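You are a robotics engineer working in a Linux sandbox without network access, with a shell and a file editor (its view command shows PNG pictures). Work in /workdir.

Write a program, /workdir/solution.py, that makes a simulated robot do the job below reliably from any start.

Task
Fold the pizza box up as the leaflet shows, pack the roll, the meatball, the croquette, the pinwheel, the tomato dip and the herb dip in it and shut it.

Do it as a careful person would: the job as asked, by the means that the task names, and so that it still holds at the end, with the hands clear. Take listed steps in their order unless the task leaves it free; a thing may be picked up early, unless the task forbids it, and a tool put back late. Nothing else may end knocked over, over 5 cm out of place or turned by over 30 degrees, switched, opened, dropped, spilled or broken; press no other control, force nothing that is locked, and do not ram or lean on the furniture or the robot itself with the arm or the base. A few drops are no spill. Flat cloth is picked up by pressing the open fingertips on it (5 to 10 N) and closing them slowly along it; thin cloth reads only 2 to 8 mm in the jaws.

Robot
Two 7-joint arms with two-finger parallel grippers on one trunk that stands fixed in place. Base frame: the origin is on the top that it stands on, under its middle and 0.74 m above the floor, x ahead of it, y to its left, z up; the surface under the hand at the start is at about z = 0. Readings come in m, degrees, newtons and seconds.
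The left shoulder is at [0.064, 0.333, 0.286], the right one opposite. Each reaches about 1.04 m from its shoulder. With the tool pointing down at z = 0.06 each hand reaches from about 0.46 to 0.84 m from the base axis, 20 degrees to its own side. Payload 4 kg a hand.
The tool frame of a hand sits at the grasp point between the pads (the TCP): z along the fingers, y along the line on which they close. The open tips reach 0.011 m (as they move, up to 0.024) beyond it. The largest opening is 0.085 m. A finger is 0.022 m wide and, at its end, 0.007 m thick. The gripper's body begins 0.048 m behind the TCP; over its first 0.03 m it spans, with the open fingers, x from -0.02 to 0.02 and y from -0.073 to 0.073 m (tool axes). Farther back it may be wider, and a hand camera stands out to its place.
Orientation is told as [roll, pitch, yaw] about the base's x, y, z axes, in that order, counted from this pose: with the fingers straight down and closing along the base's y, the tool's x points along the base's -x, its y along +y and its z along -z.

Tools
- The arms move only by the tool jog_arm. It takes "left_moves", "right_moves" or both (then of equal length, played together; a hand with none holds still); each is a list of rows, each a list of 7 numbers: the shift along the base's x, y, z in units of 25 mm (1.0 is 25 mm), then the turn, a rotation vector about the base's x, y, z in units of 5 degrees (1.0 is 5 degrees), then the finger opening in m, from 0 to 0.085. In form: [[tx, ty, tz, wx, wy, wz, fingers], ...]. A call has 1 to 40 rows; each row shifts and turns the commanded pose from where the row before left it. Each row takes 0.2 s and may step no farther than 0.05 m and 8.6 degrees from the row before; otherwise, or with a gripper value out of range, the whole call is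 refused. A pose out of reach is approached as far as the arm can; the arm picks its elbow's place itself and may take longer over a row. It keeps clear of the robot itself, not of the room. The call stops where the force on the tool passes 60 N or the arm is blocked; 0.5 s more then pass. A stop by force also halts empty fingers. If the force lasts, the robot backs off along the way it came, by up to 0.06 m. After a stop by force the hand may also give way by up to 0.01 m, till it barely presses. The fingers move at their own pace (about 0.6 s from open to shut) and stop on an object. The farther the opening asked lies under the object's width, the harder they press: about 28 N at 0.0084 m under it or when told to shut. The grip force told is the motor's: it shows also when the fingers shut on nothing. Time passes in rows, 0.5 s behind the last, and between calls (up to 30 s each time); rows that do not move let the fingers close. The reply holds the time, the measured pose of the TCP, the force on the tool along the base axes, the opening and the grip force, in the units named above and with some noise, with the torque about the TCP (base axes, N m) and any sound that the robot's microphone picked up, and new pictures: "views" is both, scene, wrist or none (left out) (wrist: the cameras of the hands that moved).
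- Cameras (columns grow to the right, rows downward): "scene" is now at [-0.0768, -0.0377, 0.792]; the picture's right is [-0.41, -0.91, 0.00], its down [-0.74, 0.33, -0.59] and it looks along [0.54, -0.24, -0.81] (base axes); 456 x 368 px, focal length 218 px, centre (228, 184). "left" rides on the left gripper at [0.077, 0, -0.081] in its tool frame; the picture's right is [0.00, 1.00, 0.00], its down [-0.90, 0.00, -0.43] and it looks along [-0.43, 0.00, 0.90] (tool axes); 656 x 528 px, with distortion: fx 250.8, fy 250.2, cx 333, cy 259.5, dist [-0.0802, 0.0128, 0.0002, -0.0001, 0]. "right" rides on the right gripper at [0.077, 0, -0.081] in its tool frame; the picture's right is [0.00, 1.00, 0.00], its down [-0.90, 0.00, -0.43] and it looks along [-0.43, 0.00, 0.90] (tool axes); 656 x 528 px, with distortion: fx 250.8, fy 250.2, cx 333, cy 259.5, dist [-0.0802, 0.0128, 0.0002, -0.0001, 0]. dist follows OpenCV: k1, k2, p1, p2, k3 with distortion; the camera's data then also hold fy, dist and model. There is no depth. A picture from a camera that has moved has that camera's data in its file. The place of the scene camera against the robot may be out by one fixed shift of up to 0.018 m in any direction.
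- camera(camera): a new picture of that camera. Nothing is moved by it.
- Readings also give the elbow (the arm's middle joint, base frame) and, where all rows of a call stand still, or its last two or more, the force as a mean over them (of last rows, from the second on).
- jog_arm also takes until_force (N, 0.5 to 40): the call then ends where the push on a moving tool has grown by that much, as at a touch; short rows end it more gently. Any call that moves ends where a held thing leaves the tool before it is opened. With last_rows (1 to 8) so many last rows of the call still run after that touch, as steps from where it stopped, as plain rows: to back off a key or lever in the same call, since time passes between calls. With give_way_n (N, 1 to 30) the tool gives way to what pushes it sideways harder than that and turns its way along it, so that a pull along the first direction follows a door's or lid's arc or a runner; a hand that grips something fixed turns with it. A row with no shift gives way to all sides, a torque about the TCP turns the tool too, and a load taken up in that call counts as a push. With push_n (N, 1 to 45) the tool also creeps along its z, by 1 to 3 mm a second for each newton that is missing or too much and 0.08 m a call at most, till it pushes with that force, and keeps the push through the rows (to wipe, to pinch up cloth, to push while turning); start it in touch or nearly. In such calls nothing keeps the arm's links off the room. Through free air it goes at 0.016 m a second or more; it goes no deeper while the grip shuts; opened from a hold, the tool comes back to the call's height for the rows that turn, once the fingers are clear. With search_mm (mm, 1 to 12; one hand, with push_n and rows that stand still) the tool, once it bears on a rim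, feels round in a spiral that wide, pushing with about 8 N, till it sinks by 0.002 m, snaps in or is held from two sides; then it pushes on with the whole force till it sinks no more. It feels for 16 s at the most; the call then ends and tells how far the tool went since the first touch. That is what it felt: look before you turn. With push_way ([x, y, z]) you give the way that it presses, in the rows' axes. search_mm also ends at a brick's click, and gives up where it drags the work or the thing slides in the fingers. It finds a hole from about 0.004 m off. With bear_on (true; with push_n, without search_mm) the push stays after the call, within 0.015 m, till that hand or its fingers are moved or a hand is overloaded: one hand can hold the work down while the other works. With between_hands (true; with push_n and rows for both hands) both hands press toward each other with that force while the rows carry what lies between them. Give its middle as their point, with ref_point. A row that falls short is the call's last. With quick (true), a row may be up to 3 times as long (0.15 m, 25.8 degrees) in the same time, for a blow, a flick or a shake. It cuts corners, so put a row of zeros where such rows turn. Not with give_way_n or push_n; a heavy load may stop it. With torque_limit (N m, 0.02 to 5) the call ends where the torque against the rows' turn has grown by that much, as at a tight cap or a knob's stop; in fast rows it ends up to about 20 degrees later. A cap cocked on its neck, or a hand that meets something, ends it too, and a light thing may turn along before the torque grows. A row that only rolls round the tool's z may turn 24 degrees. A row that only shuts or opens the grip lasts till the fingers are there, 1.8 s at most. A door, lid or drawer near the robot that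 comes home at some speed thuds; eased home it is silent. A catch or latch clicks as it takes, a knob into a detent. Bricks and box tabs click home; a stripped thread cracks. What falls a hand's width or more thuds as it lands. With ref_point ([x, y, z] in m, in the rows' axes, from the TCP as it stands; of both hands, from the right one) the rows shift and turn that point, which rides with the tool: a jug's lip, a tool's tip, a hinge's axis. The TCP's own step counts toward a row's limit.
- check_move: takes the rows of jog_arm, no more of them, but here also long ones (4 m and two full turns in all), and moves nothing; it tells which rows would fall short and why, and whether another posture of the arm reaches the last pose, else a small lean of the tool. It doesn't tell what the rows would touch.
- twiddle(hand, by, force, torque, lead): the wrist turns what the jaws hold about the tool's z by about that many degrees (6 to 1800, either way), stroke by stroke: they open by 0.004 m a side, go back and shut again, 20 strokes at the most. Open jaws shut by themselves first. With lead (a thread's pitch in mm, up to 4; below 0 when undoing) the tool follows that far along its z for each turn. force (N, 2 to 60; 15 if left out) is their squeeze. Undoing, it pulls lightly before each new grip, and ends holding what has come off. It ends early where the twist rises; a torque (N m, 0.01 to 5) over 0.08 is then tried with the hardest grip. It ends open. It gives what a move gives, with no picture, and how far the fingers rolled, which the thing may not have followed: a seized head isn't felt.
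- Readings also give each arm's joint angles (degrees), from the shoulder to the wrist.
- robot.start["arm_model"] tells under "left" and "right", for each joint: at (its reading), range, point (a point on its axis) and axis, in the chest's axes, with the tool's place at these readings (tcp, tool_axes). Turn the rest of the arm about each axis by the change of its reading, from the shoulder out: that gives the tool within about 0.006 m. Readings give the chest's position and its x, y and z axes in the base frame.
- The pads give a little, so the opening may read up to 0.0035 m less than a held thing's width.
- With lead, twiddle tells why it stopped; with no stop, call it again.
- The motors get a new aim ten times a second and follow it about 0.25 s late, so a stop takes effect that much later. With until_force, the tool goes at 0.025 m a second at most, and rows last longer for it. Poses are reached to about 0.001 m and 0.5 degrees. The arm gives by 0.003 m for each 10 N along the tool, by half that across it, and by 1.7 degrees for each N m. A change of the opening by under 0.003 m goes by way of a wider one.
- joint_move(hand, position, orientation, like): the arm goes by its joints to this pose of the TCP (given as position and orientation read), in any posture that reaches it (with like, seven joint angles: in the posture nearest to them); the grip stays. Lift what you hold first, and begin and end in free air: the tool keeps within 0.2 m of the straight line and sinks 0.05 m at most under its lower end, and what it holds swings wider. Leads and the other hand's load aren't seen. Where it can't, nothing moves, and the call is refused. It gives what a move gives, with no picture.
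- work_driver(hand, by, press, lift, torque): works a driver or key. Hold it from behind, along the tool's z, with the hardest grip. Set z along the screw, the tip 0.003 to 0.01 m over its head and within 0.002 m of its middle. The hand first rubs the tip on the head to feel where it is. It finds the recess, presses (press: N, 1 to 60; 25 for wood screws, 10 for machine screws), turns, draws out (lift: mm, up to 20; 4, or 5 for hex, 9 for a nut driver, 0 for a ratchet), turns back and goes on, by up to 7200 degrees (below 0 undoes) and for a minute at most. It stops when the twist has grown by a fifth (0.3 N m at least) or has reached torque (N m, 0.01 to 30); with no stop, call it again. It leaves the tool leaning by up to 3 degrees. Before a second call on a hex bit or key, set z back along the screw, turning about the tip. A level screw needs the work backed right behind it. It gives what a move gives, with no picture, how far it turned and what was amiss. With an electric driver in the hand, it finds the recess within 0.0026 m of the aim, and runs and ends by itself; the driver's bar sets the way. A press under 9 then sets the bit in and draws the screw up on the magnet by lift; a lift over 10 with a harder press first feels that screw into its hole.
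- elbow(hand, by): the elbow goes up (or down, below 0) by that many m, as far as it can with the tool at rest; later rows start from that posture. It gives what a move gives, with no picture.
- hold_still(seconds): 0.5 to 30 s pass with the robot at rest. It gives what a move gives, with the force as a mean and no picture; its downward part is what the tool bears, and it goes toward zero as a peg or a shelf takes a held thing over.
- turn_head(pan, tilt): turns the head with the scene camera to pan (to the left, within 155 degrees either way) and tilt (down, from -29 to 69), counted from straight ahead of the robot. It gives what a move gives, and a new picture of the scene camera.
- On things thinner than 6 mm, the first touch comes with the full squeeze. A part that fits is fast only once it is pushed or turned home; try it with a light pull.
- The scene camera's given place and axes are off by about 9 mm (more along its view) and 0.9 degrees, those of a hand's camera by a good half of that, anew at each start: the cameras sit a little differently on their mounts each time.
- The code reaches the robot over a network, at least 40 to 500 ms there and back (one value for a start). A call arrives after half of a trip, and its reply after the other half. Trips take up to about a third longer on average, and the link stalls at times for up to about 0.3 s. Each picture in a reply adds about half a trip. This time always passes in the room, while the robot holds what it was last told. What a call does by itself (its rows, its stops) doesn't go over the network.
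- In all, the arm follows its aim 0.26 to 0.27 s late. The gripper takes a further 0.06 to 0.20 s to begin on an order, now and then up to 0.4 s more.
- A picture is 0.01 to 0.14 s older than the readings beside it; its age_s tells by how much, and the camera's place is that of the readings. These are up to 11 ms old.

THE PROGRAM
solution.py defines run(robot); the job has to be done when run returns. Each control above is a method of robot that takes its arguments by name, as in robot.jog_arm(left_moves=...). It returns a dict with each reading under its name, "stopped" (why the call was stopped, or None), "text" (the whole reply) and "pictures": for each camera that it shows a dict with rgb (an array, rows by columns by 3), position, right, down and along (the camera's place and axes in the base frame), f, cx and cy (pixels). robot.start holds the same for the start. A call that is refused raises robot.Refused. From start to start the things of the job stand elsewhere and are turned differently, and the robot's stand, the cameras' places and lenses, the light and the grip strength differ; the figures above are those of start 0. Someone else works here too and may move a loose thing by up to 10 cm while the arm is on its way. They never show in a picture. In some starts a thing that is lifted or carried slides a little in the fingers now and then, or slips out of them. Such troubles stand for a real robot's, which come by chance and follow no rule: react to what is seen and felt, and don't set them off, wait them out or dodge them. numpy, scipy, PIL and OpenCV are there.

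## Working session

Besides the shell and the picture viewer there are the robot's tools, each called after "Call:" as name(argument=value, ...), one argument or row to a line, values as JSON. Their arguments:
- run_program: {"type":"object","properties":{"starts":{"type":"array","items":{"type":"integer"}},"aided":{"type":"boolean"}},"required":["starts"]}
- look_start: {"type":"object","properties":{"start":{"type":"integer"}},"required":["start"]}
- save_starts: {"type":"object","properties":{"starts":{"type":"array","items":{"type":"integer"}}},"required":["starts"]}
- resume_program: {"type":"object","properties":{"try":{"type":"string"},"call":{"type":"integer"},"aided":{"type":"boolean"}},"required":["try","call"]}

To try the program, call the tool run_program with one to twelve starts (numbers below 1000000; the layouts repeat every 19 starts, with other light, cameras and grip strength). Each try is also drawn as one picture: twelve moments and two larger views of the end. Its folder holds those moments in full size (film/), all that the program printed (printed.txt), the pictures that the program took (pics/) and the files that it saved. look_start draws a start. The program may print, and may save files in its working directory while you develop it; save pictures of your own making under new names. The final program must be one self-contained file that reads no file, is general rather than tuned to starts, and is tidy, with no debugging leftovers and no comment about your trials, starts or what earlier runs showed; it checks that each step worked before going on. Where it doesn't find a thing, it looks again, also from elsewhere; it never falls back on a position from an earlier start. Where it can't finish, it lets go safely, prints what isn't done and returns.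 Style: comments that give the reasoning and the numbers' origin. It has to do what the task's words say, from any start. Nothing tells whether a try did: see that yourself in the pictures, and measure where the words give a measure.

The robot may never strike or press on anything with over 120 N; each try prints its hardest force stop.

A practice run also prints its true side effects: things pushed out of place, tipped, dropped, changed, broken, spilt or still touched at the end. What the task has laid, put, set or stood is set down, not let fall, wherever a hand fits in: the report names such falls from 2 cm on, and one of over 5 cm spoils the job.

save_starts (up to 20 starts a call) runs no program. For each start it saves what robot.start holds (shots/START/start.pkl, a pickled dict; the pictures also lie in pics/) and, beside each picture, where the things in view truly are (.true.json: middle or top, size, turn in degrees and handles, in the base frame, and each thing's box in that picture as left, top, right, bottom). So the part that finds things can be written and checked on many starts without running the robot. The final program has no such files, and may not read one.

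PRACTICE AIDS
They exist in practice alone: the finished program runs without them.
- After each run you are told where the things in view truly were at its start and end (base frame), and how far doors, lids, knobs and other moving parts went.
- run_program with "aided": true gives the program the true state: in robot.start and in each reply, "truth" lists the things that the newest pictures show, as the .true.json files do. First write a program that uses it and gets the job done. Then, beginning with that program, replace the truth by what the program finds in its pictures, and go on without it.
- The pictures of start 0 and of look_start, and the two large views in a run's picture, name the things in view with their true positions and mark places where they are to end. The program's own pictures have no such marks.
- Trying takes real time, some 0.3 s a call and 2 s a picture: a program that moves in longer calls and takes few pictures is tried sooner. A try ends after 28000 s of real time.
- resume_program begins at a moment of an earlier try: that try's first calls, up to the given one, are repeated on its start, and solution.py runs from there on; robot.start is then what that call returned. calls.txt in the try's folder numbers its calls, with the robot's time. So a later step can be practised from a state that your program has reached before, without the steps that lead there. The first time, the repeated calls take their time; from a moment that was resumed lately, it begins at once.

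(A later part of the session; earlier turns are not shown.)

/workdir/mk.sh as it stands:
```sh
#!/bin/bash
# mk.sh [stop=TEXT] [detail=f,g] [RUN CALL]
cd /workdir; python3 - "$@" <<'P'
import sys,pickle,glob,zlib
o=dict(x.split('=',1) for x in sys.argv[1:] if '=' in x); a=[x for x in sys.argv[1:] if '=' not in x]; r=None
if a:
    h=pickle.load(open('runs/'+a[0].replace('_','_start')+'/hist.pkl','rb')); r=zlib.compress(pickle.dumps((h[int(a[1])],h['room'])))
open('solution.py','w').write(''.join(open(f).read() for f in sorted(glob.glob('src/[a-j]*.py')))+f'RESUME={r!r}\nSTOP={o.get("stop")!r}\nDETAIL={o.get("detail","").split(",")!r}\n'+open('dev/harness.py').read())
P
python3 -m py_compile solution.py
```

Call:
run_program(
  starts=[100,101,102,103,104,108,111,112],
)

```text
start 100: the program ran to its end; ended at 1933 s after 803 calls; force stops 0; side effects: none; picture: runs/072_start100/film.png
truly, at the start (base frame, m): pizza box middle [0.297, -0.373, 0.002], turned 78.0 degrees; roll middle [0.331, -0.676, 0.019], turned -38.0 degrees; pizza box inside top [0.295, -0.373, 0.003], turned 78.0 degrees; meatball middle [0.37, -0.615, 0.019], turned -38.0 degrees; croquette middle [0.264, -0.632, 0.017], turned -38.0 degrees; pinwheel middle [0.303, -0.572, 0.014], turned -38.0 degrees; tomato dip middle [0.349, -0.169, 0.015], turned 135.0 degrees; herb dip middle [0.191, -0.171, 0.015], turned -123.0 degrees; pin wheel middle [0.3, 0.11, 0.006], turned -79.0 degrees; pizza box leaflet middle [-0.003, -0.683, 0.133], turned 80.0 degrees; pin wheel middle [0.21, 0.11, 0.006], turned -57.0 degrees; pin wheel middle [0.3, 0.2, 0.006], turned -90.0 degrees; baking tray middle [0.317, -0.624, 0.006], turned 57.0 degrees; pin wheel middle [0.21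, 0.2, 0.006], turned -68.0 degrees; pizza box right side middle [0.32, -0.259, 0.002], turned to 0.0 degrees (shut 90.0, open 0.0); pizza box left back ear middle [0.18, -0.468, 0.002], turned to 0.0 degrees (shut 90.0, open 0.0)
truly, at the end (base frame, m): pizza box middle [0.362, -0.021, 0.002], turned -178.0 degrees; pizza box inside top [0.362, -0.022, 0.003], turned -178.0 degrees; pizza box wall top middle [0.359, 0.053, 0.041], turned to 94.9 degrees (shut 90.0, open 0.0); pizza box lid middle [0.363, -0.025, 0.038], turned to 92.2 degrees (shut 90.0, open 0.0); pizza box inner wall middle [0.359, 0.049, 0.021], turned to 84.0 degrees (shut 90.0, open 0.0); pizza box front wall middle [0.359, 0.056, 0.022], turned to 89.3 degrees (shut 90.0, open 0.0); pizza box lid flap middle [0.36, 0.043, 0.019], turned to 99.8 degrees (shut 90.0, open 0.0); pizza box right lid wing middle [0.27, -0.027, 0.023], turned to 87.2 degrees (shut 90.0, open 0.0); pizza box left lid wing middle [0.455, -0.02, 0.023], turned to 87.2 degrees (shut 90.0, open 0.0); pizza box right side middle [0.266, -0.025, 0.022], turned to 89.8 degrees (shut 90.0, open 0.0); pizza box left side middle [0.459, -0.017, 0.022], turned to 89.9 degrees (shut 90.0, open 0.0); pizza box back wall middle [0.365, -0.097, 0.022], turned to 90.6 degrees (shut 90.0, open 0.0); pin wheel middle [0.3, 0.11, 0.006], turned -79.0 degrees; pizza box right back ear middle [0.292, -0.096, 0.021], turned to 92.2 degrees (shut 90.0, open 0.0); pin wheel middle [0.21, 0.11, 0.006], turned -57.0 degrees; pin wheel middle [0.12, 0.11, 0.006], turned -35.0 degrees
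truly, parts that move: pizza box right side turns from 90 (shut) to 0 (open) degrees: 0 at the start, 0 to 159.8 on the way, 89.8 at the end; pizza box left back ear turns from 90 (shut) to 0 (open) degrees: 0 at the start, -78.9 to 172 on the way, 91.3 at the end; pizza box left side turns from 90 (shut) to 0 (open) degrees: 0 at the start, 0 to 160.9 on the way, 89.9 at the end; pizza box left lid wing turns from 90 (shut) to 0 (open) degrees: 0 at the start, 0 to 89.7 on the way, 87.2 at the end; pizza box front wall turns from 90 (shut) to 0 (open) degrees: -0 at the start, -0.1 to 90.8 on the way, 89.3 at the end; pizza box wall top turns from 90 (shut) to 0 (open) degrees: -0 at the start, -0 to 98.9 on the way, 94.9 at the end; pizza box inner wall turns from 90 (shut) to 0 (open) degrees: -0 at the start, -1.4 to 98.9 on the way, 84 at the end; pizza box left front ear turns from 90 (shut) to 0 (open) degrees: 0 at the start, -78.9 to 172 on the way, 89.5 at the end

start 101: the program ran to its end; ended at 1830 s after 810 calls; force stops 0; side effects: none; picture: runs/072_start101/film.png
truly, at the start (base frame, m): pizza box middle [0.22, -0.276, 0.002], turned 76.0 degrees; roll middle [0.165, -0.533, 0.019], turned 124.0 degrees; pizza box inside top [0.218, -0.276, 0.003], turned 76.0 degrees; meatball middle [0.11, -0.578, 0.019], turned 124.0 degrees; croquette middle [0.216, -0.595, 0.017], turned 124.0 degrees; pinwheel middle [0.16, -0.64, 0.014], turned 124.0 degrees; tomato dip middle [0.365, -0.117, 0.015], turned 67.0 degrees; herb dip middle [0.15, -0.023, 0.015], turned -91.0 degrees; pizza box leaflet middle [-0.08, -0.638, 0.133], turned 96.0 degrees; baking tray middle [0.163, -0.587, 0.006], turned -141.0 degrees; pizza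 box right front ear middle [0.343, -0.188, 0.002], turned to 0.0 degrees (shut 90.0, open 0.0); pin wheel middle [0.3, 0.11, 0.006], turned -79.0 degrees; pizza box left back ear middle [0.098, -0.365, 0.002], turned to 0.0 degrees (shut 90.0, open 0.0); pizza box left side middle [0.191, -0.389, 0.002], turned to 0.0 degrees (shut 90.0, open 0.0); pizza box right side middle [0.248, -0.163, 0.002], turned to 0.0 degrees (shut 90.0, open 0.0)
truly, at the end (base frame, m): pizza box inside top [0.365, -0.043, 0.003], turned 163.0 degrees; pizza box wall top middle [0.386, 0.029, 0.042], turned to 88.3 degrees (shut 90.0, open 0.0); pizza box lid middle [0.364, -0.045, 0.038], turned to 92.2 degrees (shut 90.0, open 0.0); pizza box inner wall middle [0.385, 0.026, 0.022], turned to 90.7 degrees (shut 90.0, open 0.0); pizza box front wall middle [0.387, 0.033, 0.022], turned to 89.2 degrees (shut 90.0, open 0.0); pizza box left lid wing middle [0.453, -0.071, 0.023], turned to 87.2 degrees (shut 90.0, open 0.0); pizza box right lid wing middle [0.276, -0.017, 0.023], turned to 87.3 degrees (shut 90.0, open 0.0); pizza box left side middle [0.457, -0.069, 0.022], turned to 89.9 degrees (shut 90.0, open 0.0); pizza box right side middle [0.273, -0.013, 0.022], turned to 90.3 degrees (shut 90.0, open 0.0); pizza box back wall middle [0.343, -0.114, 0.022], turned to 90.6 degrees (shut 90.0, open 0.0); pin wheel middle [0.3, 0.11, 0.006], turned -79.0 degrees; pin wheel middle [0.21, 0.11, 0.006], turned -57.0 degrees; pin wheel middle [0.3, 0.2, 0.006], turned -90.0 degrees; pin wheel middle [0.21, 0.2, 0.006], turned -68.0 degrees; pin wheel middle [0.12, 0.11, 0.006], turned -35.0 degrees; pin wheel middle [0.12, 0.2, 0.006], turned -46.0 degrees
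truly, parts that move: pizza box right front ear turns from 90 (shut) to 0 (open) degrees: 0 at the start, -78.9 to 172 on the way, 89.5 at the end; pizza box left back ear turns from 90 (shut) to 0 (open) degrees: 0 at the start, -77.3 to 172 on the way, 90.8 at the end; pizza box left side turns from 90 (shut) to 0 (open) degrees: 0 at the start, 0 to 160.3 on the way, 89.9 at the end; pizza box right side turns from 90 (shut) to 0 (open) degrees: 0 at the start, 0 to 160.8 on the way, 90.3 at the end; pizza box left front ear turns from 90 (shut) to 0 (open) degrees: 0 at the start, -77.3 to 172 on the way, 89.5 at the end; pizza box inner wall turns from 90 (shut) to 0 (open) degrees: 0 at the start, -1.5 to 108.4 on the way, 90.7 at the end; pizza box wall top turns from 90 (shut) to 0 (open) degrees: -0 at the start, -0 to 99.2 on the way, 88.3 at the end; pizza box front wall turns from 90 (shut) to 0 (open) degrees: -0 at the start, -0.1 to 91 on the way, 89.2 at the end

start 102: the program ran to its end; ended at 1718 s after 796 calls; force stops 0; side effects: none; picture: runs/072_start102/film.png
truly, at the start (base frame, m): pizza box middle [0.232, 0.353, 0.002], turned -94.0 degrees; roll middle [0.184, 0.697, 0.019], turned 27.0 degrees; pizza box inside top [0.234, 0.353, 0.003], turned -94.0 degrees; meatball middle [0.146, 0.758, 0.019], turned 27.0 degrees; croquette middle [0.116, 0.655, 0.017], turned 27.0 degrees; pinwheel middle [0.078, 0.716, 0.014], turned 27.0 degrees; tomato dip middle [0.112, 0.14, 0.015], turned -15.0 degrees; herb dip middle [0.254, 0.128, 0.015], turned 18.0 degrees; baking tray middle [0.131, 0.706, 0.006], turned 122.0 degrees; pin wheel middle [0.28, -0.01, 0.006], turned 145.0 degrees; pizza box leaflet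 middle [0.367, 0.786, 0.133], turned -94.0 degrees; pizza box right back ear middle [0.319, 0.23, 0.002], turned to 0.0 degrees (shut 90.0, open 0.0); pizza box right lid wing middle [0.414, 0.232, 0.002], turned to 0.0 degrees (shut 90.0, open 0.0); pin wheel middle [0.28, -0.1, 0.006], turned 134.0 degrees; pin wheel middle [0.19, -0.01, 0.006], turned 123.0 degrees; pizza box right side middle [0.223, 0.236, 0.002], turned to 0.0 degrees (shut 90.0, open 0.0)
truly, at the end (base frame, m): pizza box inside top [0.465, 0.171, 0.003], turned 40.0 degrees; pizza box wall top middle [0.513, 0.113, 0.042], turned to 83.6 degrees (shut 90.0, open 0.0); pizza box lid middle [0.463, 0.173, 0.038], turned to 92.2 degrees (shut 90.0, open 0.0); pizza box inner wall middle [0.511, 0.116, 0.023], turned to 95.3 degrees (shut 90.0, open 0.0); pizza box front wall middle [0.515, 0.11, 0.022], turned to 89.3 degrees (shut 90.0, open 0.0); pizza box lid flap middle [0.507, 0.12, 0.019], turned to 98.1 degrees (shut 90.0, open 0.0); pizza box left lid wing middle [0.393, 0.112, 0.023], turned to 87.4 degrees (shut 90.0, open 0.0); pizza box right lid wing middle [0.536, 0.231, 0.023], turned to 87.2 degrees (shut 90.0, open 0.0); pizza box left side middle [0.392, 0.108, 0.022], turned to 90.7 degrees (shut 90.0, open 0.0); pizza box right side middle [0.54, 0.231, 0.022], turned to 89.8 degrees (shut 90.0, open 0.0); pizza box back wall middle [0.417, 0.228, 0.022], turned to 90.6 degrees (shut 90.0, open 0.0); pin wheel middle [0.28, -0.01, 0.006], turned 145.0 degrees; pin wheel middle [0.28, -0.1, 0.006], turned 134.0 degrees; pin wheel middle [0.19, -0.01, 0.006], turned 123.0 degrees; dough docker leaflet middle [0.499, -0.26, 0.133], turned -90.0 degrees; pin wheel middle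 [0.19, -0.1, 0.006], turned 112.0 degrees
truly, parts that move: pizza box right back ear turns from 90 (shut) to 0 (open) degrees: 0 at the start, -76.6 to 172 on the way, 91.4 at the end; pizza box right lid wing turns from 90 (shut) to 0 (open) degrees: 0 at the start, 0 to 90.6 on the way, 87.2 at the end; pizza box right side turns from 90 (shut) to 0 (open) degrees: 0 at the start, 0 to 160.1 on the way, 89.8 at the end; pizza box back wall turns from 90 (shut) to 0 (open) degrees: -0 at the start, -0.3 to 90.7 on the way, 90.6 at the end; pizza box left back ear turns from 90 (shut) to 0 (open) degrees: 0 at the start, -77.7 to 172 on the way, 89.4 at the end; pizza box lid turns from 90 (shut) to 0 (open) degrees: 0 at the start, -0.3 to 92.2 on the way, 92.2 at the end; pizza box left lid wing turns from 90 (shut) to 0 (open) degrees: 0 at the start, 0 to 96.5 on the way, 87.4 at the end; pizza box left side turns from 90 (shut) to 0 (open) degrees: 0 at the start, -0.1 to 160.3 on the way, 90.7 at the end

start 103: the program ran to its end; ended at 260 s after 60 calls; force stops 0; side effects: none; picture: runs/072_start103/film.png
truly, at the start (base frame, m): pizza box middle [0.193, 0.066, 0.002], turned 74.0 degrees; roll middle [0.233, -0.247, 0.019], turned -4.0 degrees; pizza box inside top [0.191, 0.066, 0.003], turned 74.0 degrees; meatball middle [0.232, -0.175, 0.019], turned -4.0 degrees; croquette middle [0.153, -0.248, 0.017], turned -4.0 degrees; pinwheel middle [0.152, -0.176, 0.014], turned -4.0 degrees; tomato dip middle [0.187, 0.311, 0.015], turned 104.0 degrees; herb dip middle [0.232, 0.407, 0.015], turned 86.0 degrees; pizza box right front ear middle [0.319, 0.152, 0.002], turned to 0.0 degrees (shut 90.0, open 0.0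); pizza box left front ear middle [0.256, -0.073, 0.002], turned to 0.0 degrees (shut 90.0, open 0.0); pizza box inner wall middle [0.331, 0.027, 0.002], turned to -0.0 degrees (shut 90.0, open 0.0); pizza box wall top middle [0.309, 0.034, 0.002], turned to -0.0 degrees (shut 90.0, open 0.0); pizza box front wall middle [0.286, 0.04, 0.002], turned to -0.0 degrees (shut 90.0, open 0.0); pizza box right side middle [0.224, 0.178, 0.002], turned to 0.0 degrees (shut 90.0, open 0.0); baking tray middle [0.193, -0.212, 0.006], turned 91.0 degrees; pizza box left side middle [0.162, -0.046, 0.002], turned to 0.0 degrees (shut 90.0, open 0.0)
truly, at the end (base frame, m): pizza box middle [0.193, 0.066, 0.002], turned 74.0 degrees; pizza box inside top [0.191, 0.066, 0.003], turned 74.0 degrees; meatball middle [0.232, -0.175, 0.019], turned -4.0 degrees; croquette middle [0.153, -0.248, 0.017], turned -4.0 degrees; pinwheel middle [0.152, -0.176, 0.014], turned -4.0 degrees; tomato dip middle [0.187, 0.311, 0.015], turned 104.0 degrees; herb dip middle [0.232, 0.407, 0.015], turned 86.0 degrees; pizza box right back ear middle [0.132, 0.204, 0.002], turned to 0.0 degrees (shut 90.0, open 0.0); pizza box right side middle [0.224, 0.178, 0.002], turned to 0.0 degrees (shut 90.0, open 0.0); pizza box right lid wing middle [0.038, 0.22, 0.002], turned to 0.0 degrees (shut 90.0, open 0.0); pin wheel middle [0.2, 0.51, 0.006], turned -79.0 degrees; pizza box right front ear middle [0.319, 0.152, 0.002], turned to 0.0 degrees (shut 90.0, open 0.0); pin wheel middle [0.11, 0.51, 0.006], turned -57.0 degrees; pizza box back wall middle [0.1, 0.092, 0.002], turned to -0.0 degrees (shut 90.0, open 0.0); pin wheel middle [0.02, 0.51, 0.006], turned -35.0 degrees; pizza box lid middle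 [0.012, 0.116, 0.002], turned to 0.0 degrees (shut 90.0, open 0.0)
truly, parts that move: pizza box right front ear turns from 90 (shut) to 0 (open) degrees: 0 at the start, 0 to 0 on the way, 0 at the end; pizza box left front ear turns from 90 (shut) to 0 (open) degrees: 0 at the start, 0 to 0 on the way, 0 at the end; pizza box inner wall turns from 90 (shut) to 0 (open) degrees: -0 at the start, -0 to -0 on the way, -0 at the end; pizza box wall top turns from 90 (shut) to 0 (open) degrees: -0 at the start, -0 to -0 on the way, -0 at the end; pizza box front wall turns from 90 (shut) to 0 (open) degrees: -0 at the start, -0 to -0 on the way, -0 at the end; pizza box right side turns from 90 (shut) to 0 (open) degrees: 0 at the start, 0 to 0 on the way, 0 at the end; pizza box left side turns from 90 (shut) to 0 (open) degrees: 0 at the start, 0 to 0 on the way, 0 at the end; pizza box left back ear turns from 90 (shut) to 0 (open) degrees: 0 at the start, 0 to 0 on the way, 0 at the end
Trying again: the fingers came down on something
Trying again: the fingers came down on something
Trying again: the fingers came down on something
Giving up: the fingers came down on something
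Not done: fold up the left side; fold up the right side; fold in the left front ear; fold in the left back ear; fold in the right front ear; fold in the right back ear; straighten the left side; straighten the right side; raise the front wall; roll the front wall over and lock it; start the crease of the left wing; start the crease of the right wing; start the crease of the flap; raise the back wall; fold the flap; fold in the wings; pack the tomato dip; pack the herb dip; pack the roll; pack the meatball; pack the croquette; pack the pinwheel; tuck in the wings; press the lid shut

start 104: the program ran to its end; ended at 1707 s after 803 calls; force stops 0; side effects: none; picture: runs/072_start104/film.png
truly, at the start (base frame, m): pizza box middle [0.255, -0.318, 0.002], turned 62.0 degrees; roll middle [0.244, -0.571, 0.019], turned 54.0 degrees; pizza box inside top [0.254, -0.318, 0.003], turned 62.0 degrees; meatball middle [0.182, -0.534, 0.019], turned 54.0 degrees; croquette middle [0.204, -0.64, 0.017], turned 54.0 degrees; pinwheel middle [0.142, -0.603, 0.014], turned 54.0 degrees; tomato dip middle [0.289, -0.106, 0.015], turned -108.0 degrees; herb dip middle [0.277, -0.027, 0.015], turned -110.0 degrees; pizza box leaflet middle [-0.071, -0.641, 0.133], turned 98.0 degrees; baking tray middle [0.193, -0.587, 0.006], turned 149.0 degrees; pin wheel middle [0.3, 0.11, 0.006], turned -79.0 degrees; pizza box right front ear middle [0.397, -0.262, 0.002], turned to 0.0 degrees (shut 90.0, open 0.0); pizza box right side middle [0.311, -0.216, 0.002], turned to 0.0 degrees (shut 90.0, open 0.0); pin wheel middle [0.3, 0.2, 0.006], turned -90.0 degrees; pizza box left side middle [0.2, -0.421, 0.002], turned to 0.0 degrees (shut 90.0,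 open 0.0); pizza box left back ear middle [0.115, -0.375, 0.002], turned to 0.0 degrees (shut 90.0, open 0.0)
truly, at the end (base frame, m): pizza box inside top [0.361, -0.049, 0.003], turned 165.0 degrees; pizza box wall top middle [0.381, 0.023, 0.042], turned to 86.1 degrees (shut 90.0, open 0.0); pizza box lid middle [0.36, -0.052, 0.038], turned to 92.2 degrees (shut 90.0, open 0.0); pizza box inner wall middle [0.38, 0.02, 0.022], turned to 92.9 degrees (shut 90.0, open 0.0); pizza box front wall middle [0.382, 0.027, 0.022], turned to 89.3 degrees (shut 90.0, open 0.0); pizza box lid flap middle [0.378, 0.014, 0.019], turned to 98.0 degrees (shut 90.0, open 0.0); pizza box left lid wing middle [0.45, -0.075, 0.023], turned to 87.2 degrees (shut 90.0, open 0.0); pizza box right lid wing middle [0.272, -0.026, 0.023], turned to 87.2 degrees (shut 90.0, open 0.0); pizza box left side middle [0.455, -0.073, 0.022], turned to 90.0 degrees (shut 90.0, open 0.0); pizza box right side middle [0.269, -0.022, 0.022], turned to 89.9 degrees (shut 90.0, open 0.0); pizza box back wall middle [0.342, -0.121, 0.022], turned to 90.6 degrees (shut 90.0, open 0.0); pin wheel middle [0.3, 0.11, 0.006], turned -79.0 degrees; pin wheel middle [0.21, 0.11, 0.006], turned -57.0 degrees; pin wheel middle [0.3, 0.2, 0.006], turned -90.0 degrees; pin wheel middle [0.21, 0.2, 0.006], turned -68.0 degrees; pin wheel middle [0.12, 0.11, 0.006], turned -35.0 degrees
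truly, parts that move: pizza box right front ear turns from 90 (shut) to 0 (open) degrees: 0 at the start, -77.4 to 172 on the way, 89.5 at the end; pizza box right side turns from 90 (shut) to 0 (open) degrees: 0 at the start, -0.1 to 160.3 on the way, 89.9 at the end; pizza box left side turns from 90 (shut) to 0 (open) degrees: 0 at the start, 0 to 160.3 on the way, 90 at the end; pizza box left back ear turns from 90 (shut) to 0 (open) degrees: 0 at the start, -77.4 to 172 on the way, 90.4 at the end; pizza box wall top turns from 90 (shut) to 0 (open) degrees: -0 at the start, -0 to 99.2 on the way, 86.1 at the end; pizza box inner wall turns from 90 (shut) to 0 (open) degrees: 0 at the start, -1.4 to 108.6 on the way, 92.9 at the end; pizza box front wall turns from 90 (shut) to 0 (open) degrees: -0 at the start, -0.1 to 90.8 on the way, 89.3 at the end; pizza box left front ear turns from 90 (shut) to 0 (open) degrees: 0 at the start, -77.4 to 172 on the way, 89.5 at the end

start 108: the program ran to its end; ended at 283 s after 69 calls; force stops 0; side effects: none; picture: runs/072_start108/film.png
truly, at the start (base frame, m): pizza box middle [0.336, -0.41, 0.002], turned 98.0 degrees; roll middle [0.154, -0.715, 0.019], turned -112.0 degrees; pizza box inside top [0.334, -0.411, 0.003], turned 98.0 degrees; meatball middle [0.223, -0.736, 0.019], turned -112.0 degrees; croquette middle [0.177, -0.639, 0.017], turned -112.0 degrees; pinwheel middle [0.246, -0.66, 0.014], turned -112.0 degrees; tomato dip middle [0.304, -0.141, 0.015], turned -159.0 degrees; herb dip middle [0.024, -0.138, 0.015], turned 136.0 degrees; pizza box leaflet middle [-0.094, -0.658, 0.133], turned 84.0 degrees; baking tray middle [0.2, -0.688, 0.006], turned -17.0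 degrees; pizza box right front ear middle [0.416, -0.281, 0.002], turned to 0.0 degrees (shut 90.0, open 0.0); pizza box left lid wing middle [0.163, -0.544, 0.002], turned to 0.0 degrees (shut 90.0, open 0.0); pin wheel middle [0.3, 0.06, 0.006], turned -79.0 degrees; pizza box left back ear middle [0.258, -0.539, 0.002], turned to 0.0 degrees (shut 90.0, open 0.0); pin wheel middle [0.3, 0.15, 0.006], turned -90.0 degrees; pizza box inner wall middle [0.477, -0.39, 0.002], turned to -0.0 degrees (shut 90.0, open 0.0)
truly, at the end (base frame, m): pizza box middle [0.336, -0.41, 0.002], turned 98.0 degrees; roll middle [0.154, -0.715, 0.019], turned -112.0 degrees; pizza box inside top [0.334, -0.411, 0.003], turned 98.0 degrees; meatball middle [0.223, -0.736, 0.019], turned -112.0 degrees; croquette middle [0.177, -0.639, 0.017], turned -112.0 degrees; pinwheel middle [0.246, -0.66, 0.014], turned -112.0 degrees; tomato dip middle [0.304, -0.141, 0.015], turned -159.0 degrees; herb dip middle [0.024, -0.138, 0.015], turned 136.0 degrees; docker frame middle [0.2, 0.376, 0.103], turned 90.0 degrees; pizza box front wall middle [0.432, -0.396, 0.002], turned to -0.0 degrees (shut 90.0, open 0.0); pizza box back wall middle [0.24, -0.424, 0.002], turned to -0.0 degrees (shut 90.0, open 0.0); pizza box right side middle [0.319, -0.295, 0.002], turned to 0.0 degrees (shut 90.0, open 0.0); pizza box wall top middle [0.455, -0.393, 0.002], turned to -0.0 degrees (shut 90.0, open 0.0); pizza box left side middle [0.353, -0.526, 0.002], turned to 0.0 degrees (shut 90.0, open 0.0); pizza box inner wall middle [0.477, -0.39, 0.002], turned to -0.0 degrees (shut 90.0, open 0.0); pizza box right front ear middle [0.416, -0.281, 0.002], turned to 0.0 degrees (shut 90.0, open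 0.0)
truly, parts that move: pizza box right front ear turns from 90 (shut) to 0 (open) degrees: 0 at the start, 0 to 0 on the way, 0 at the end; pizza box left lid wing turns from 90 (shut) to 0 (open) degrees: 0 at the start, 0 to 0 on the way, 0 at the end; pizza box left back ear turns from 90 (shut) to 0 (open) degrees: 0 at the start, 0 to 0 on the way, 0 at the end; pizza box inner wall turns from 90 (shut) to 0 (open) degrees: -0 at the start, -0 to -0 on the way, -0 at the end; pizza box front wall turns from 90 (shut) to 0 (open) degrees: -0 at the start, -0 to -0 on the way, -0 at the end; pizza box back wall turns from 90 (shut) to 0 (open) degrees: -0 at the start, -0 to -0 on the way, -0 at the end; pizza box right side turns from 90 (shut) to 0 (open) degrees: 0 at the start, 0 to 0 on the way, 0 at the end; pizza box wall top turns from 90 (shut) to 0 (open) degrees: -0 at the start, -0 to -0 on the way, -0 at the end
Giving up: the flat blank was not found
Not done: fold up the left side; fold up the right side; fold in the left front ear; fold in the left back ear; fold in the right front ear; fold in the right back ear; straighten the left side; straighten the right side; raise the front wall; roll the front wall over and lock it; start the crease of the left wing; start the crease of the right wing; start the crease of the flap; raise the back wall; fold the flap; fold in the wings; pack the tomato dip; pack the herb dip; pack the roll; pack the meatball; pack the croquette; pack the pinwheel; tuck in the wings; press the lid shut

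start 111: the program ran to its end; ended at 1724 s after 835 calls; force stops 0; side effects: none; picture: runs/072_start111/film.png
truly, at the start (base frame, m): pizza box middle [0.23, 0.364, 0.002], turned -92.0 degrees; roll middle [0.124, 0.724, 0.019], turned 132.0 degrees; pizza box inside top [0.232, 0.364, 0.003], turned -92.0 degrees; meatball middle [0.075, 0.671, 0.019], turned 132.0 degrees; croquette middle [0.183, 0.669, 0.017], turned 132.0 degrees; pinwheel middle [0.134, 0.616, 0.014], turned 132.0 degrees; tomato dip middle [0.089, 0.146, 0.015], turned -128.0 degrees; herb dip middle [0.365, 0.163, 0.015], turned -24.0 degrees; pin wheel middle [0.28, -0.01, 0.006], turned 145.0 degrees; pin wheel middle [0.28, -0.1, 0.006], turned 134.0 degrees; pin wheel middle [0.19, -0.01, 0.006], turned 123.0 degrees; baking tray middle [0.129, 0.67, 0.006], turned -133.0 degrees; pin wheel middle [0.19, -0.1, 0.006], turned 112.0 degrees; pizza box right back ear middle [0.322, 0.244, 0.002], turned to 0.0 degrees (shut 90.0, open 0.0); pizza box right lid wing middle [0.417, 0.25, 0.002], turned to 0.0 degrees (shut 90.0, open 0.0); dough docker leaflet middle [0.499, -0.26, 0.133], turned -90.0 degrees
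truly, at the end (base frame, m): pizza box inside top [0.446, 0.139, 0.003], turned 38.0 degrees; pizza box wall top middle [0.492, 0.08, 0.042], turned to 91.2 degrees (shut 90.0, open 0.0); pizza box lid middle [0.444, 0.141, 0.038], turned to 92.2 degrees (shut 90.0, open 0.0); pizza box inner wall middle [0.49, 0.083, 0.022], turned to 87.8 degrees (shut 90.0, open 0.0); pizza box front wall middle [0.494, 0.077, 0.022], turned to 89.2 degrees (shut 90.0, open 0.0); pizza box lid flap middle [0.486, 0.087, 0.019], turned to 97.4 degrees (shut 90.0, open 0.0); pizza box right lid wing middle [0.518, 0.197, 0.023], turned to 87.2 degrees (shut 90.0, open 0.0); pizza box left lid wing middle [0.372, 0.083, 0.023], turned to 87.3 degrees (shut 90.0, open 0.0); pizza box right side middle [0.523, 0.197, 0.022], turned to 89.8 degrees (shut 90.0, open 0.0); pizza box left side middle [0.371, 0.078, 0.022], turned to 90.0 degrees (shut 90.0, open 0.0); pizza box back wall middle [0.4, 0.198, 0.022], turned to 90.6 degrees (shut 90.0, open 0.0); pin wheel middle [0.28, -0.01, 0.006], turned 145.0 degrees; pin wheel middle [0.28, -0.1, 0.006], turned 134.0 degrees; pin wheel middle [0.19, -0.01, 0.006], turned 123.0 degrees; dough docker leaflet middle [0.499, -0.26, 0.133], turned -90.0 degrees; pin wheel middle [0.19, -0.1, 0.006], turned 112.0 degrees
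truly, parts that move: pizza box right back ear turns from 90 (shut) to 0 (open) degrees: 0 at the start, -77 to 172 on the way, 91.1 at the end; pizza box right lid wing turns from 90 (shut) to 0 (open) degrees: 0 at the start, 0 to 88.4 on the way, 87.2 at the end; pizza box back wall turns from 90 (shut) to 0 (open) degrees: -0 at the start, -1 to 90.7 on the way, 90.6 at the end; pizza box left back ear turns from 90 (shut) to 0 (open) degrees: 0 at the start, -77.1 to 172 on the way, 89.3 at the end; pizza box lid turns from 90 (shut) to 0 (open) degrees: 0 at the start, -0.3 to 92.2 on the way, 92.2 at the end; pizza box left lid wing turns from 90 (shut) to 0 (open) degrees: 0 at the start, 0 to 97.2 on the way, 87.3 at the end; pizza box left side turns from 90 (shut) to 0 (open) degrees: 0 at the start, -0.1 to 160.2 on the way, 90 at the end; pizza box lid flap turns from 90 (shut) to 0 (open) degrees: 0 at the start, -0.1 to 172 on the way, 97.4 at the end

start 112: the program ran to its end; ended at 1599 s after 760 calls; force stops 0; side effects: none; picture: runs/072_start112/film.png
truly, at the start (base frame, m): pizza box middle [0.24, -0.305, 0.002], turned 121.0 degrees; roll middle [0.348, -0.679, 0.019], turned -20.0 degrees; pizza box inside top [0.238, -0.306, 0.003], turned 121.0 degrees; meatball middle [0.367, -0.609, 0.019], turned -20.0 degrees; croquette middle [0.271, -0.658, 0.017], turned -20.0 degrees; pinwheel middle [0.29, -0.588, 0.014], turned -20.0 degrees; tomato dip middle [0.362, -0.007, 0.015], turned 10.0 degrees; herb dip middle [0.12, -0.059, 0.015], turned 151.0 degrees; baking tray middle [0.319, -0.633, 0.006], turned 75.0 degrees; pizza box leaflet middle [-0.071, -0.66, 0.133], turned 105.0 degrees; pizza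 box inner wall middle [0.363, -0.232, 0.002], turned to 0.0 degrees (shut 90.0, open 0.0); pizza box wall top middle [0.343, -0.243, 0.002], turned to -0.0 degrees (shut 90.0, open 0.0); pizza box left lid wing middle [0.131, -0.495, 0.002], turned to 0.0 degrees (shut 90.0, open 0.0); pizza box right front ear middle [0.265, -0.155, 0.002], turned to 0.0 degrees (shut 90.0, open 0.0); pizza box front wall middle [0.323, -0.255, 0.002], turned to -0.0 degrees (shut 90.0, open 0.0); pin wheel middle [0.3, 0.11, 0.006], turned -79.0 degrees
truly, at the end (base frame, m): pizza box middle [0.34, -0.084, 0.002], turned 138.0 degrees; roll middle [0.348, -0.679, 0.019], turned -20.0 degrees; pizza box inside top [0.339, -0.086, 0.003], turned 138.0 degrees; meatball middle [0.367, -0.609, 0.019], turned -20.0 degrees; croquette middle [0.271, -0.658, 0.017], turned -20.0 degrees; pinwheel middle [0.29, -0.588, 0.014], turned -20.0 degrees; tomato dip middle [0.318, -0.109, 0.018], turned 34.0 degrees; herb dip middle [0.23, -0.258, 0.015], turned 70.0 degrees; docker frame middle [0.2, 0.426, 0.103], turned 90.0 degrees; pizza box lid flap middle [0.214, -0.227, 0.142], turned to 97.8 degrees (shut 90.0, open 0.0); pizza box left lid wing middle [0.318, -0.264, 0.09], turned to 47.7 degrees (shut 90.0, open 0.0); pizza box lid middle [0.237, -0.201, 0.08], turned to 8.4 degrees (shut 90.0, open 0.0); wheel spacer middle [0.325, 0.29, 0.005], turned -90.0 degrees; pizza box left back ear middle [0.346, -0.188, 0.021], turned to 90.5 degrees (shut 90.0, open 0.0); pin wheel middle [0.3, 0.2, 0.006], turned -90.0 degrees; pizza box right lid wing middle [0.164, -0.128, 0.089], turned to 45.4 degrees (shut 90.0, open 0.0)
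truly, parts that move: pizza box inner wall turns from 90 (shut) to 0 (open) degrees: 0 at the start, -1.4 to 109.3 on the way, 84 at the end; pizza box wall top turns from 90 (shut) to 0 (open) degrees: -0 at the start, -0 to 98.8 on the way, 94.9 at the end; pizza box left lid wing turns from 90 (shut) to 0 (open) degrees: 0 at the start, 0 to 92.2 on the way, 47.7 at the end; pizza box right front ear turns from 90 (shut) to 0 (open) degrees: 0 at the start, -74.2 to 170.4 on the way, 89.5 at the end; pizza box front wall turns from 90 (shut) to 0 (open) degrees: -0 at the start, -0.1 to 90.8 on the way, 89.3 at the end; pizza box left side turns from 90 (shut) to 0 (open) degrees: 0 at the start, 0 to 160.6 on the way, 90.2 at the end; pizza box left front ear turns from 90 (shut) to 0 (open) degrees: 0 at the start, -78.2 to 172 on the way, 89.5 at the end; pizza box left back ear turns from 90 (shut) to 0 (open) degrees: 0 at the start, -78.1 to 171.7 on the way, 90.5 at the end
Trying again: a move was stopped: stopped (right hand): the held thing left the tool; the commanded pose is now the measured one
Trying again: the herb dip was not found
Trying again: the herb dip was not found
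Giving up: the herb dip was not found
Not done: pack the herb dip; pack the roll; pack the meatball; pack the croquette; pack the pinwheel; tuck in the wings; press the lid shut
```

```bash
cd /workdir; ls runs/072_start103/pics | tr '\n' ' '; echo; cut -c1-170 runs/072_start103/calls.txt | sed -n '28,45p'; cat runs/072_start103/pics/*left.json | head -c 700; echo; ls runs/072_start108/pics | grep png | tr '\n' ' '
```

```text
000_left.json 000_left.png 000_right.json 000_right.png 000_scene.json 000_scene.png 005_scene.json 005_scene.png 006_left.json 006_left.png 009_left.json 009_left.png 011_left.json 011_left.png 014_left.json 014_left.png 017_left.json 017_left.png 020_right.json 020_right.png 023_right.json 023_right.png 025_right.json 025_right.png 028_right.json 028_right.png 031_right.json 031_right.png 034_scene.json 034_scene.png 037_left.json 037_left.png 040_left.json 040_left.png 048_right.json 048_right.png 053_left.json 053_left.png 054_right.json 054_right.png 055_scene.json 055_scene.png 056_right.json 056_right.png 061_left.json 061_left.png 062_right.json 062_right.png 063_scene.json 063_scene.png 066_right.json 066_right.png 070_left.json 070_left.png 071_right.json 071_right.png 072_scene.json 072_scene.png 073_right.json 073_right.png 
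28 103.2 s joint_move
29 103.3 s camera
30 110.4 s joint_move
31 141.6 s jog_arm
32 142.8 s joint_move
33 147.7 s joint_move
34 148.7 s joint_move
35 148.8 s camera
36 150.8 s jog_arm
37 151.6 s jog_arm
38 153.4 s jog_arm
39 153.6 s camera
40 153.7 s camera
41 153.9 s camera
42 184.0 s camera
43 186.0 s jog_arm
44 187.1 s jog_arm
45 188.9 s jog_arm
{"position": [0.3512, 0.1678, 0.3994], "right": [0.0008, 1.0, 0.0008], "down": [0.9025, -0.001, 0.4307], "along": [0.4307, 0.0004, -0.9025], "f": 250.8, "cx": 333.0, "cy": 259.5, "fy": 250.2, "dist": [-0.0802, 0.0128, 0.0002, -0.0001, 0], "model": "radial", "age_s": 0.118}{"position": [0.3408, 0.323, 0.4551], "right": [-1.0, -0.0012, 0.0023], "down": [-0.0, 0.902, 0.4318], "along": [-0.0026, 0.4318, -0.902], "f": 250.8, "cx": 333.0, "cy": 259.5, "fy": 250.2, "dist": [-0.0802, 0.0128, 0.0002, -0.0001, 0], "model": "radial", "age_s": 0.12}{"position": [0.5257, 0.2632, 0.4552], "right": [0.1705, -0.9854, -0.0035], "down": [-0.8883, -0.1553, 0.4321], "along": [-0.4263, -0.0705, -0.9018], "f": 25
000_left.png 000_right.png 000_scene.png 006_scene.png 007_left.png 010_left.png 012_left.png 016_left.png 019_left.png 022_right.png 025_right.png 027_right.png 031_right.png 034_right.png 037_scene.png 038_scene.png 039_left.png 042_left.png 044_left.png 047_left.png 050_left.png 053_right.png 055_right.png 058_right.png 061_right.png 064_right.png 067_scene.png 068_scene.png 069_left.png 071_left.png 074_left.png 076_left.png 079_left.png 081_right.png 084_right.png 086_right.png 088_right.png 091_right.png 093_scene.png 
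```

```bash
cd /workdir && cp solution.py final_v1.py && ./mk.sh stop=cleared && cat t15.py | head -40
```

```text
exec(open('vl.py').read())
rows=[]
for a in sys.argv[1:]:
    if '=' in a: exec(a); continue
    run,n=a.split(':')
    for L in loads(run,[int(n)]):
        b=recognise(L.before,L.expected or {},L.fixed,L.views,L.doubt); T=L.truth
        if T: print(a,'before',T.local(L.before.origin),round(wrap(L.before.yaw-T.yaw),1),'after',T.local(b.origin),round(wrap(b.yaw-T.yaw),1),*[f'{_ab(n)}={b.folds[n]:.0f}({v:.0f})' for n,v in L.seen.items() if abs(v-b.folds[n])>3])
        rows.append(np.hstack([cv2.resize(overlay(b,v),(656,528)) for v in L.views]))
cv2.imwrite('pics/t.png',cv2.resize(np.vstack(rows),None,fx=.8,fy=.8,interpolation=cv2.INTER_AREA))
```

Call:
run_program(
  starts=[103,108],
  aided=true,
)

```text
start 103: the program ran to its end; ended at 152 s after 38 calls; force stops 0; side effects: none; picture: runs/073_start103/film.png
truly, at the start (base frame, m): pizza box middle [0.193, 0.066, 0.002], turned 74.0 degrees; roll middle [0.233, -0.247, 0.019], turned -4.0 degrees; pizza box inside top [0.191, 0.066, 0.003], turned 74.0 degrees; meatball middle [0.232, -0.175, 0.019], turned -4.0 degrees; croquette middle [0.153, -0.248, 0.017], turned -4.0 degrees; pinwheel middle [0.152, -0.176, 0.014], turned -4.0 degrees; tomato dip middle [0.187, 0.311, 0.015], turned 104.0 degrees; herb dip middle [0.232, 0.407, 0.015], turned 86.0 degrees; pizza box right front ear middle [0.319, 0.152, 0.002], turned to 0.0 degrees (shut 90.0, open 0.0); pizza box left front ear middle [0.256, -0.073, 0.002], turned to 0.0 degrees (shut 90.0, open 0.0); pizza box inner wall middle [0.331, 0.027, 0.002], turned to -0.0 degrees (shut 90.0, open 0.0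); pizza box wall top middle [0.309, 0.034, 0.002], turned to -0.0 degrees (shut 90.0, open 0.0); pizza box front wall middle [0.286, 0.04, 0.002], turned to -0.0 degrees (shut 90.0, open 0.0); pizza box right side middle [0.224, 0.178, 0.002], turned to 0.0 degrees (shut 90.0, open 0.0); baking tray middle [0.193, -0.212, 0.006], turned 91.0 degrees; pizza box left side middle [0.162, -0.046, 0.002], turned to 0.0 degrees (shut 90.0, open 0.0)
truly, at the end (base frame, m): pizza box middle [0.193, 0.066, 0.002], turned 74.0 degrees; pizza box inside top [0.191, 0.066, 0.003], turned 74.0 degrees; meatball middle [0.232, -0.175, 0.019], turned -4.0 degrees; croquette middle [0.153, -0.248, 0.017], turned -4.0 degrees; pinwheel middle [0.152, -0.176, 0.014], turned -4.0 degrees; tomato dip middle [0.187, 0.311, 0.015], turned 104.0 degrees; herb dip middle [0.232, 0.407, 0.015], turned 86.0 degrees; pizza box right back ear middle [0.132, 0.204, 0.002], turned to 0.0 degrees (shut 90.0, open 0.0); pizza box right side middle [0.224, 0.178, 0.002], turned to 0.0 degrees (shut 90.0, open 0.0); pizza box right lid wing middle [0.038, 0.22, 0.002], turned to 0.0 degrees (shut 90.0, open 0.0); pin wheel middle [0.2, 0.51, 0.006], turned -79.0 degrees; pizza box right front ear middle [0.319, 0.152, 0.002], turned to 0.0 degrees (shut 90.0, open 0.0); pin wheel middle [0.11, 0.51, 0.006], turned -57.0 degrees; pizza box back wall middle [0.1, 0.092, 0.002], turned to -0.0 degrees (shut 90.0, open 0.0); pin wheel middle [0.02, 0.51, 0.006], turned -35.0 degrees; pizza box lid middle [0.012, 0.116, 0.002], turned to 0.0 degrees (shut 90.0, open 0.0)
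truly, parts that move: pizza box right front ear turns from 90 (shut) to 0 (open) degrees: 0 at the start, 0 to 0 on the way, 0 at the end; pizza box left front ear turns from 90 (shut) to 0 (open) degrees: 0 at the start, 0 to 0 on the way, 0 at the end; pizza box inner wall turns from 90 (shut) to 0 (open) degrees: -0 at the start, -0 to -0 on the way, -0 at the end; pizza box wall top turns from 90 (shut) to 0 (open) degrees: -0 at the start, -0 to -0 on the way, -0 at the end; pizza box front wall turns from 90 (shut) to 0 (open) degrees: -0 at the start, -0 to -0 on the way, -0 at the end; pizza box right side turns from 90 (shut) to 0 (open) degrees: 0 at the start, 0 to 0 on the way, 0 at the end; pizza box left side turns from 90 (shut) to 0 (open) degrees: 0 at the start, 0 to 0 on the way, 0 at the end; pizza box left back ear turns from 90 (shut) to 0 (open) degrees: 0 at the start, 0 to 0 on the way, 0 at the end

start 108: the program ran to its end; ended at 281 s after 69 calls; force stops 0; side effects: none; picture: runs/073_start108/film.png
truly, at the start (base frame, m): pizza box middle [0.336, -0.41, 0.002], turned 98.0 degrees; roll middle [0.154, -0.715, 0.019], turned -112.0 degrees; pizza box inside top [0.334, -0.411, 0.003], turned 98.0 degrees; meatball middle [0.223, -0.736, 0.019], turned -112.0 degrees; croquette middle [0.177, -0.639, 0.017], turned -112.0 degrees; pinwheel middle [0.246, -0.66, 0.014], turned -112.0 degrees; tomato dip middle [0.304, -0.141, 0.015], turned -159.0 degrees; herb dip middle [0.024, -0.138, 0.015], turned 136.0 degrees; pizza box leaflet middle [-0.094, -0.658, 0.133], turned 84.0 degrees; baking tray middle [0.2, -0.688, 0.006], turned -17.0 degrees; pizza box right front ear middle [0.416, -0.281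, 0.002], turned to 0.0 degrees (shut 90.0, open 0.0); pizza box left lid wing middle [0.163, -0.544, 0.002], turned to 0.0 degrees (shut 90.0, open 0.0); pin wheel middle [0.3, 0.06, 0.006], turned -79.0 degrees; pizza box left back ear middle [0.258, -0.539, 0.002], turned to 0.0 degrees (shut 90.0, open 0.0); pin wheel middle [0.3, 0.15, 0.006], turned -90.0 degrees; pizza box inner wall middle [0.477, -0.39, 0.002], turned to -0.0 degrees (shut 90.0, open 0.0)
truly, at the end (base frame, m): pizza box middle [0.336, -0.41, 0.002], turned 98.0 degrees; roll middle [0.154, -0.715, 0.019], turned -112.0 degrees; pizza box inside top [0.334, -0.411, 0.003], turned 98.0 degrees; meatball middle [0.223, -0.736, 0.019], turned -112.0 degrees; croquette middle [0.177, -0.639, 0.017], turned -112.0 degrees; pinwheel middle [0.246, -0.66, 0.014], turned -112.0 degrees; tomato dip middle [0.304, -0.141, 0.015], turned -159.0 degrees; herb dip middle [0.024, -0.138, 0.015], turned 136.0 degrees; docker frame middle [0.2, 0.376, 0.103], turned 90.0 degrees; pizza box front wall middle [0.432, -0.396, 0.002], turned to -0.0 degrees (shut 90.0, open 0.0); pizza box back wall middle [0.24, -0.424, 0.002], turned to -0.0 degrees (shut 90.0, open 0.0); pizza box right side middle [0.319, -0.295, 0.002], turned to 0.0 degrees (shut 90.0, open 0.0); pizza box wall top middle [0.455, -0.393, 0.002], turned to -0.0 degrees (shut 90.0, open 0.0); pizza box left side middle [0.353, -0.526, 0.002], turned to 0.0 degrees (shut 90.0, open 0.0); pizza box inner wall middle [0.477, -0.39, 0.002], turned to -0.0 degrees (shut 90.0, open 0.0); pizza box right front ear middle [0.416, -0.281, 0.002], turned to 0.0 degrees (shut 90.0, open 0.0)
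truly, parts that move: pizza box right front ear turns from 90 (shut) to 0 (open) degrees: 0 at the start, 0 to 0 on the way, 0 at the end; pizza box left lid wing turns from 90 (shut) to 0 (open) degrees: 0 at the start, 0 to 0 on the way, 0 at the end; pizza box left back ear turns from 90 (shut) to 0 (open) degrees: 0 at the start, 0 to 0 on the way, 0 at the end; pizza box inner wall turns from 90 (shut) to 0 (open) degrees: -0 at the start, -0 to -0 on the way, -0 at the end; pizza box front wall turns from 90 (shut) to 0 (open) degrees: -0 at the start, -0 to -0 on the way, -0 at the end; pizza box back wall turns from 90 (shut) to 0 (open) degrees: -0 at the start, -0 to -0 on the way, -0 at the end; pizza box right side turns from 90 (shut) to 0 (open) degrees: 0 at the start, 0 to 0 on the way, 0 at the end; pizza box wall top turns from 90 (shut) to 0 (open) degrees: -0 at the start, -0 to -0 on the way, -0 at the end
```

```bash
cd /workdir && grep -v "^\." runs/073_start103/log.txt | cut -c1-220; grep -v "^\." runs/073_start108/log.txt | cut -c1-220
```

```text
T#30 rol(233,-247)e0.3 mea(232,-175)e0.3 cro(153,-248)e0.3y-1 pin(153,-176)e0.5 her(232,407)e0.3 tom(187,310)e0.7
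T#30 rol(233,-247)e0.3 mea(232,-175)e0.3 cro(153,-248)e0.4y-1 pin(153,-176)e0.5 her(232,407)e0.3 tom(187,310)e0.7
== survey at call 30
PLAN 28s (191,66,74) 0 | (251,66,74) 5 | (251,66,32) 7 | (251,206,-172) 4 | (251,46,8) 8
T#35 tom(186,310)e0.8
!#37 151s lower r[233.5  70.1  45.2] w64.9 F[ 0.2  0.9 -0.9]  right hand out of reach, approached as far as the arm can: row 1 (row 1: the arm would meet the robot's body; short by 0.004 m and 0.0 degre
FAILED #37 cleared : the fingers came down on something
EXC SystemError('stop') ['work:2196', 'g:2310']
END 152s cpu 38 mem 331
FAILED #69 survey : the flat blank was not found
EXC Failed('the flat blank was not found') ['work:2190', 'g:2310', 'g:2309', 'survey:1524']
END 281s cpu 7 mem 159
```

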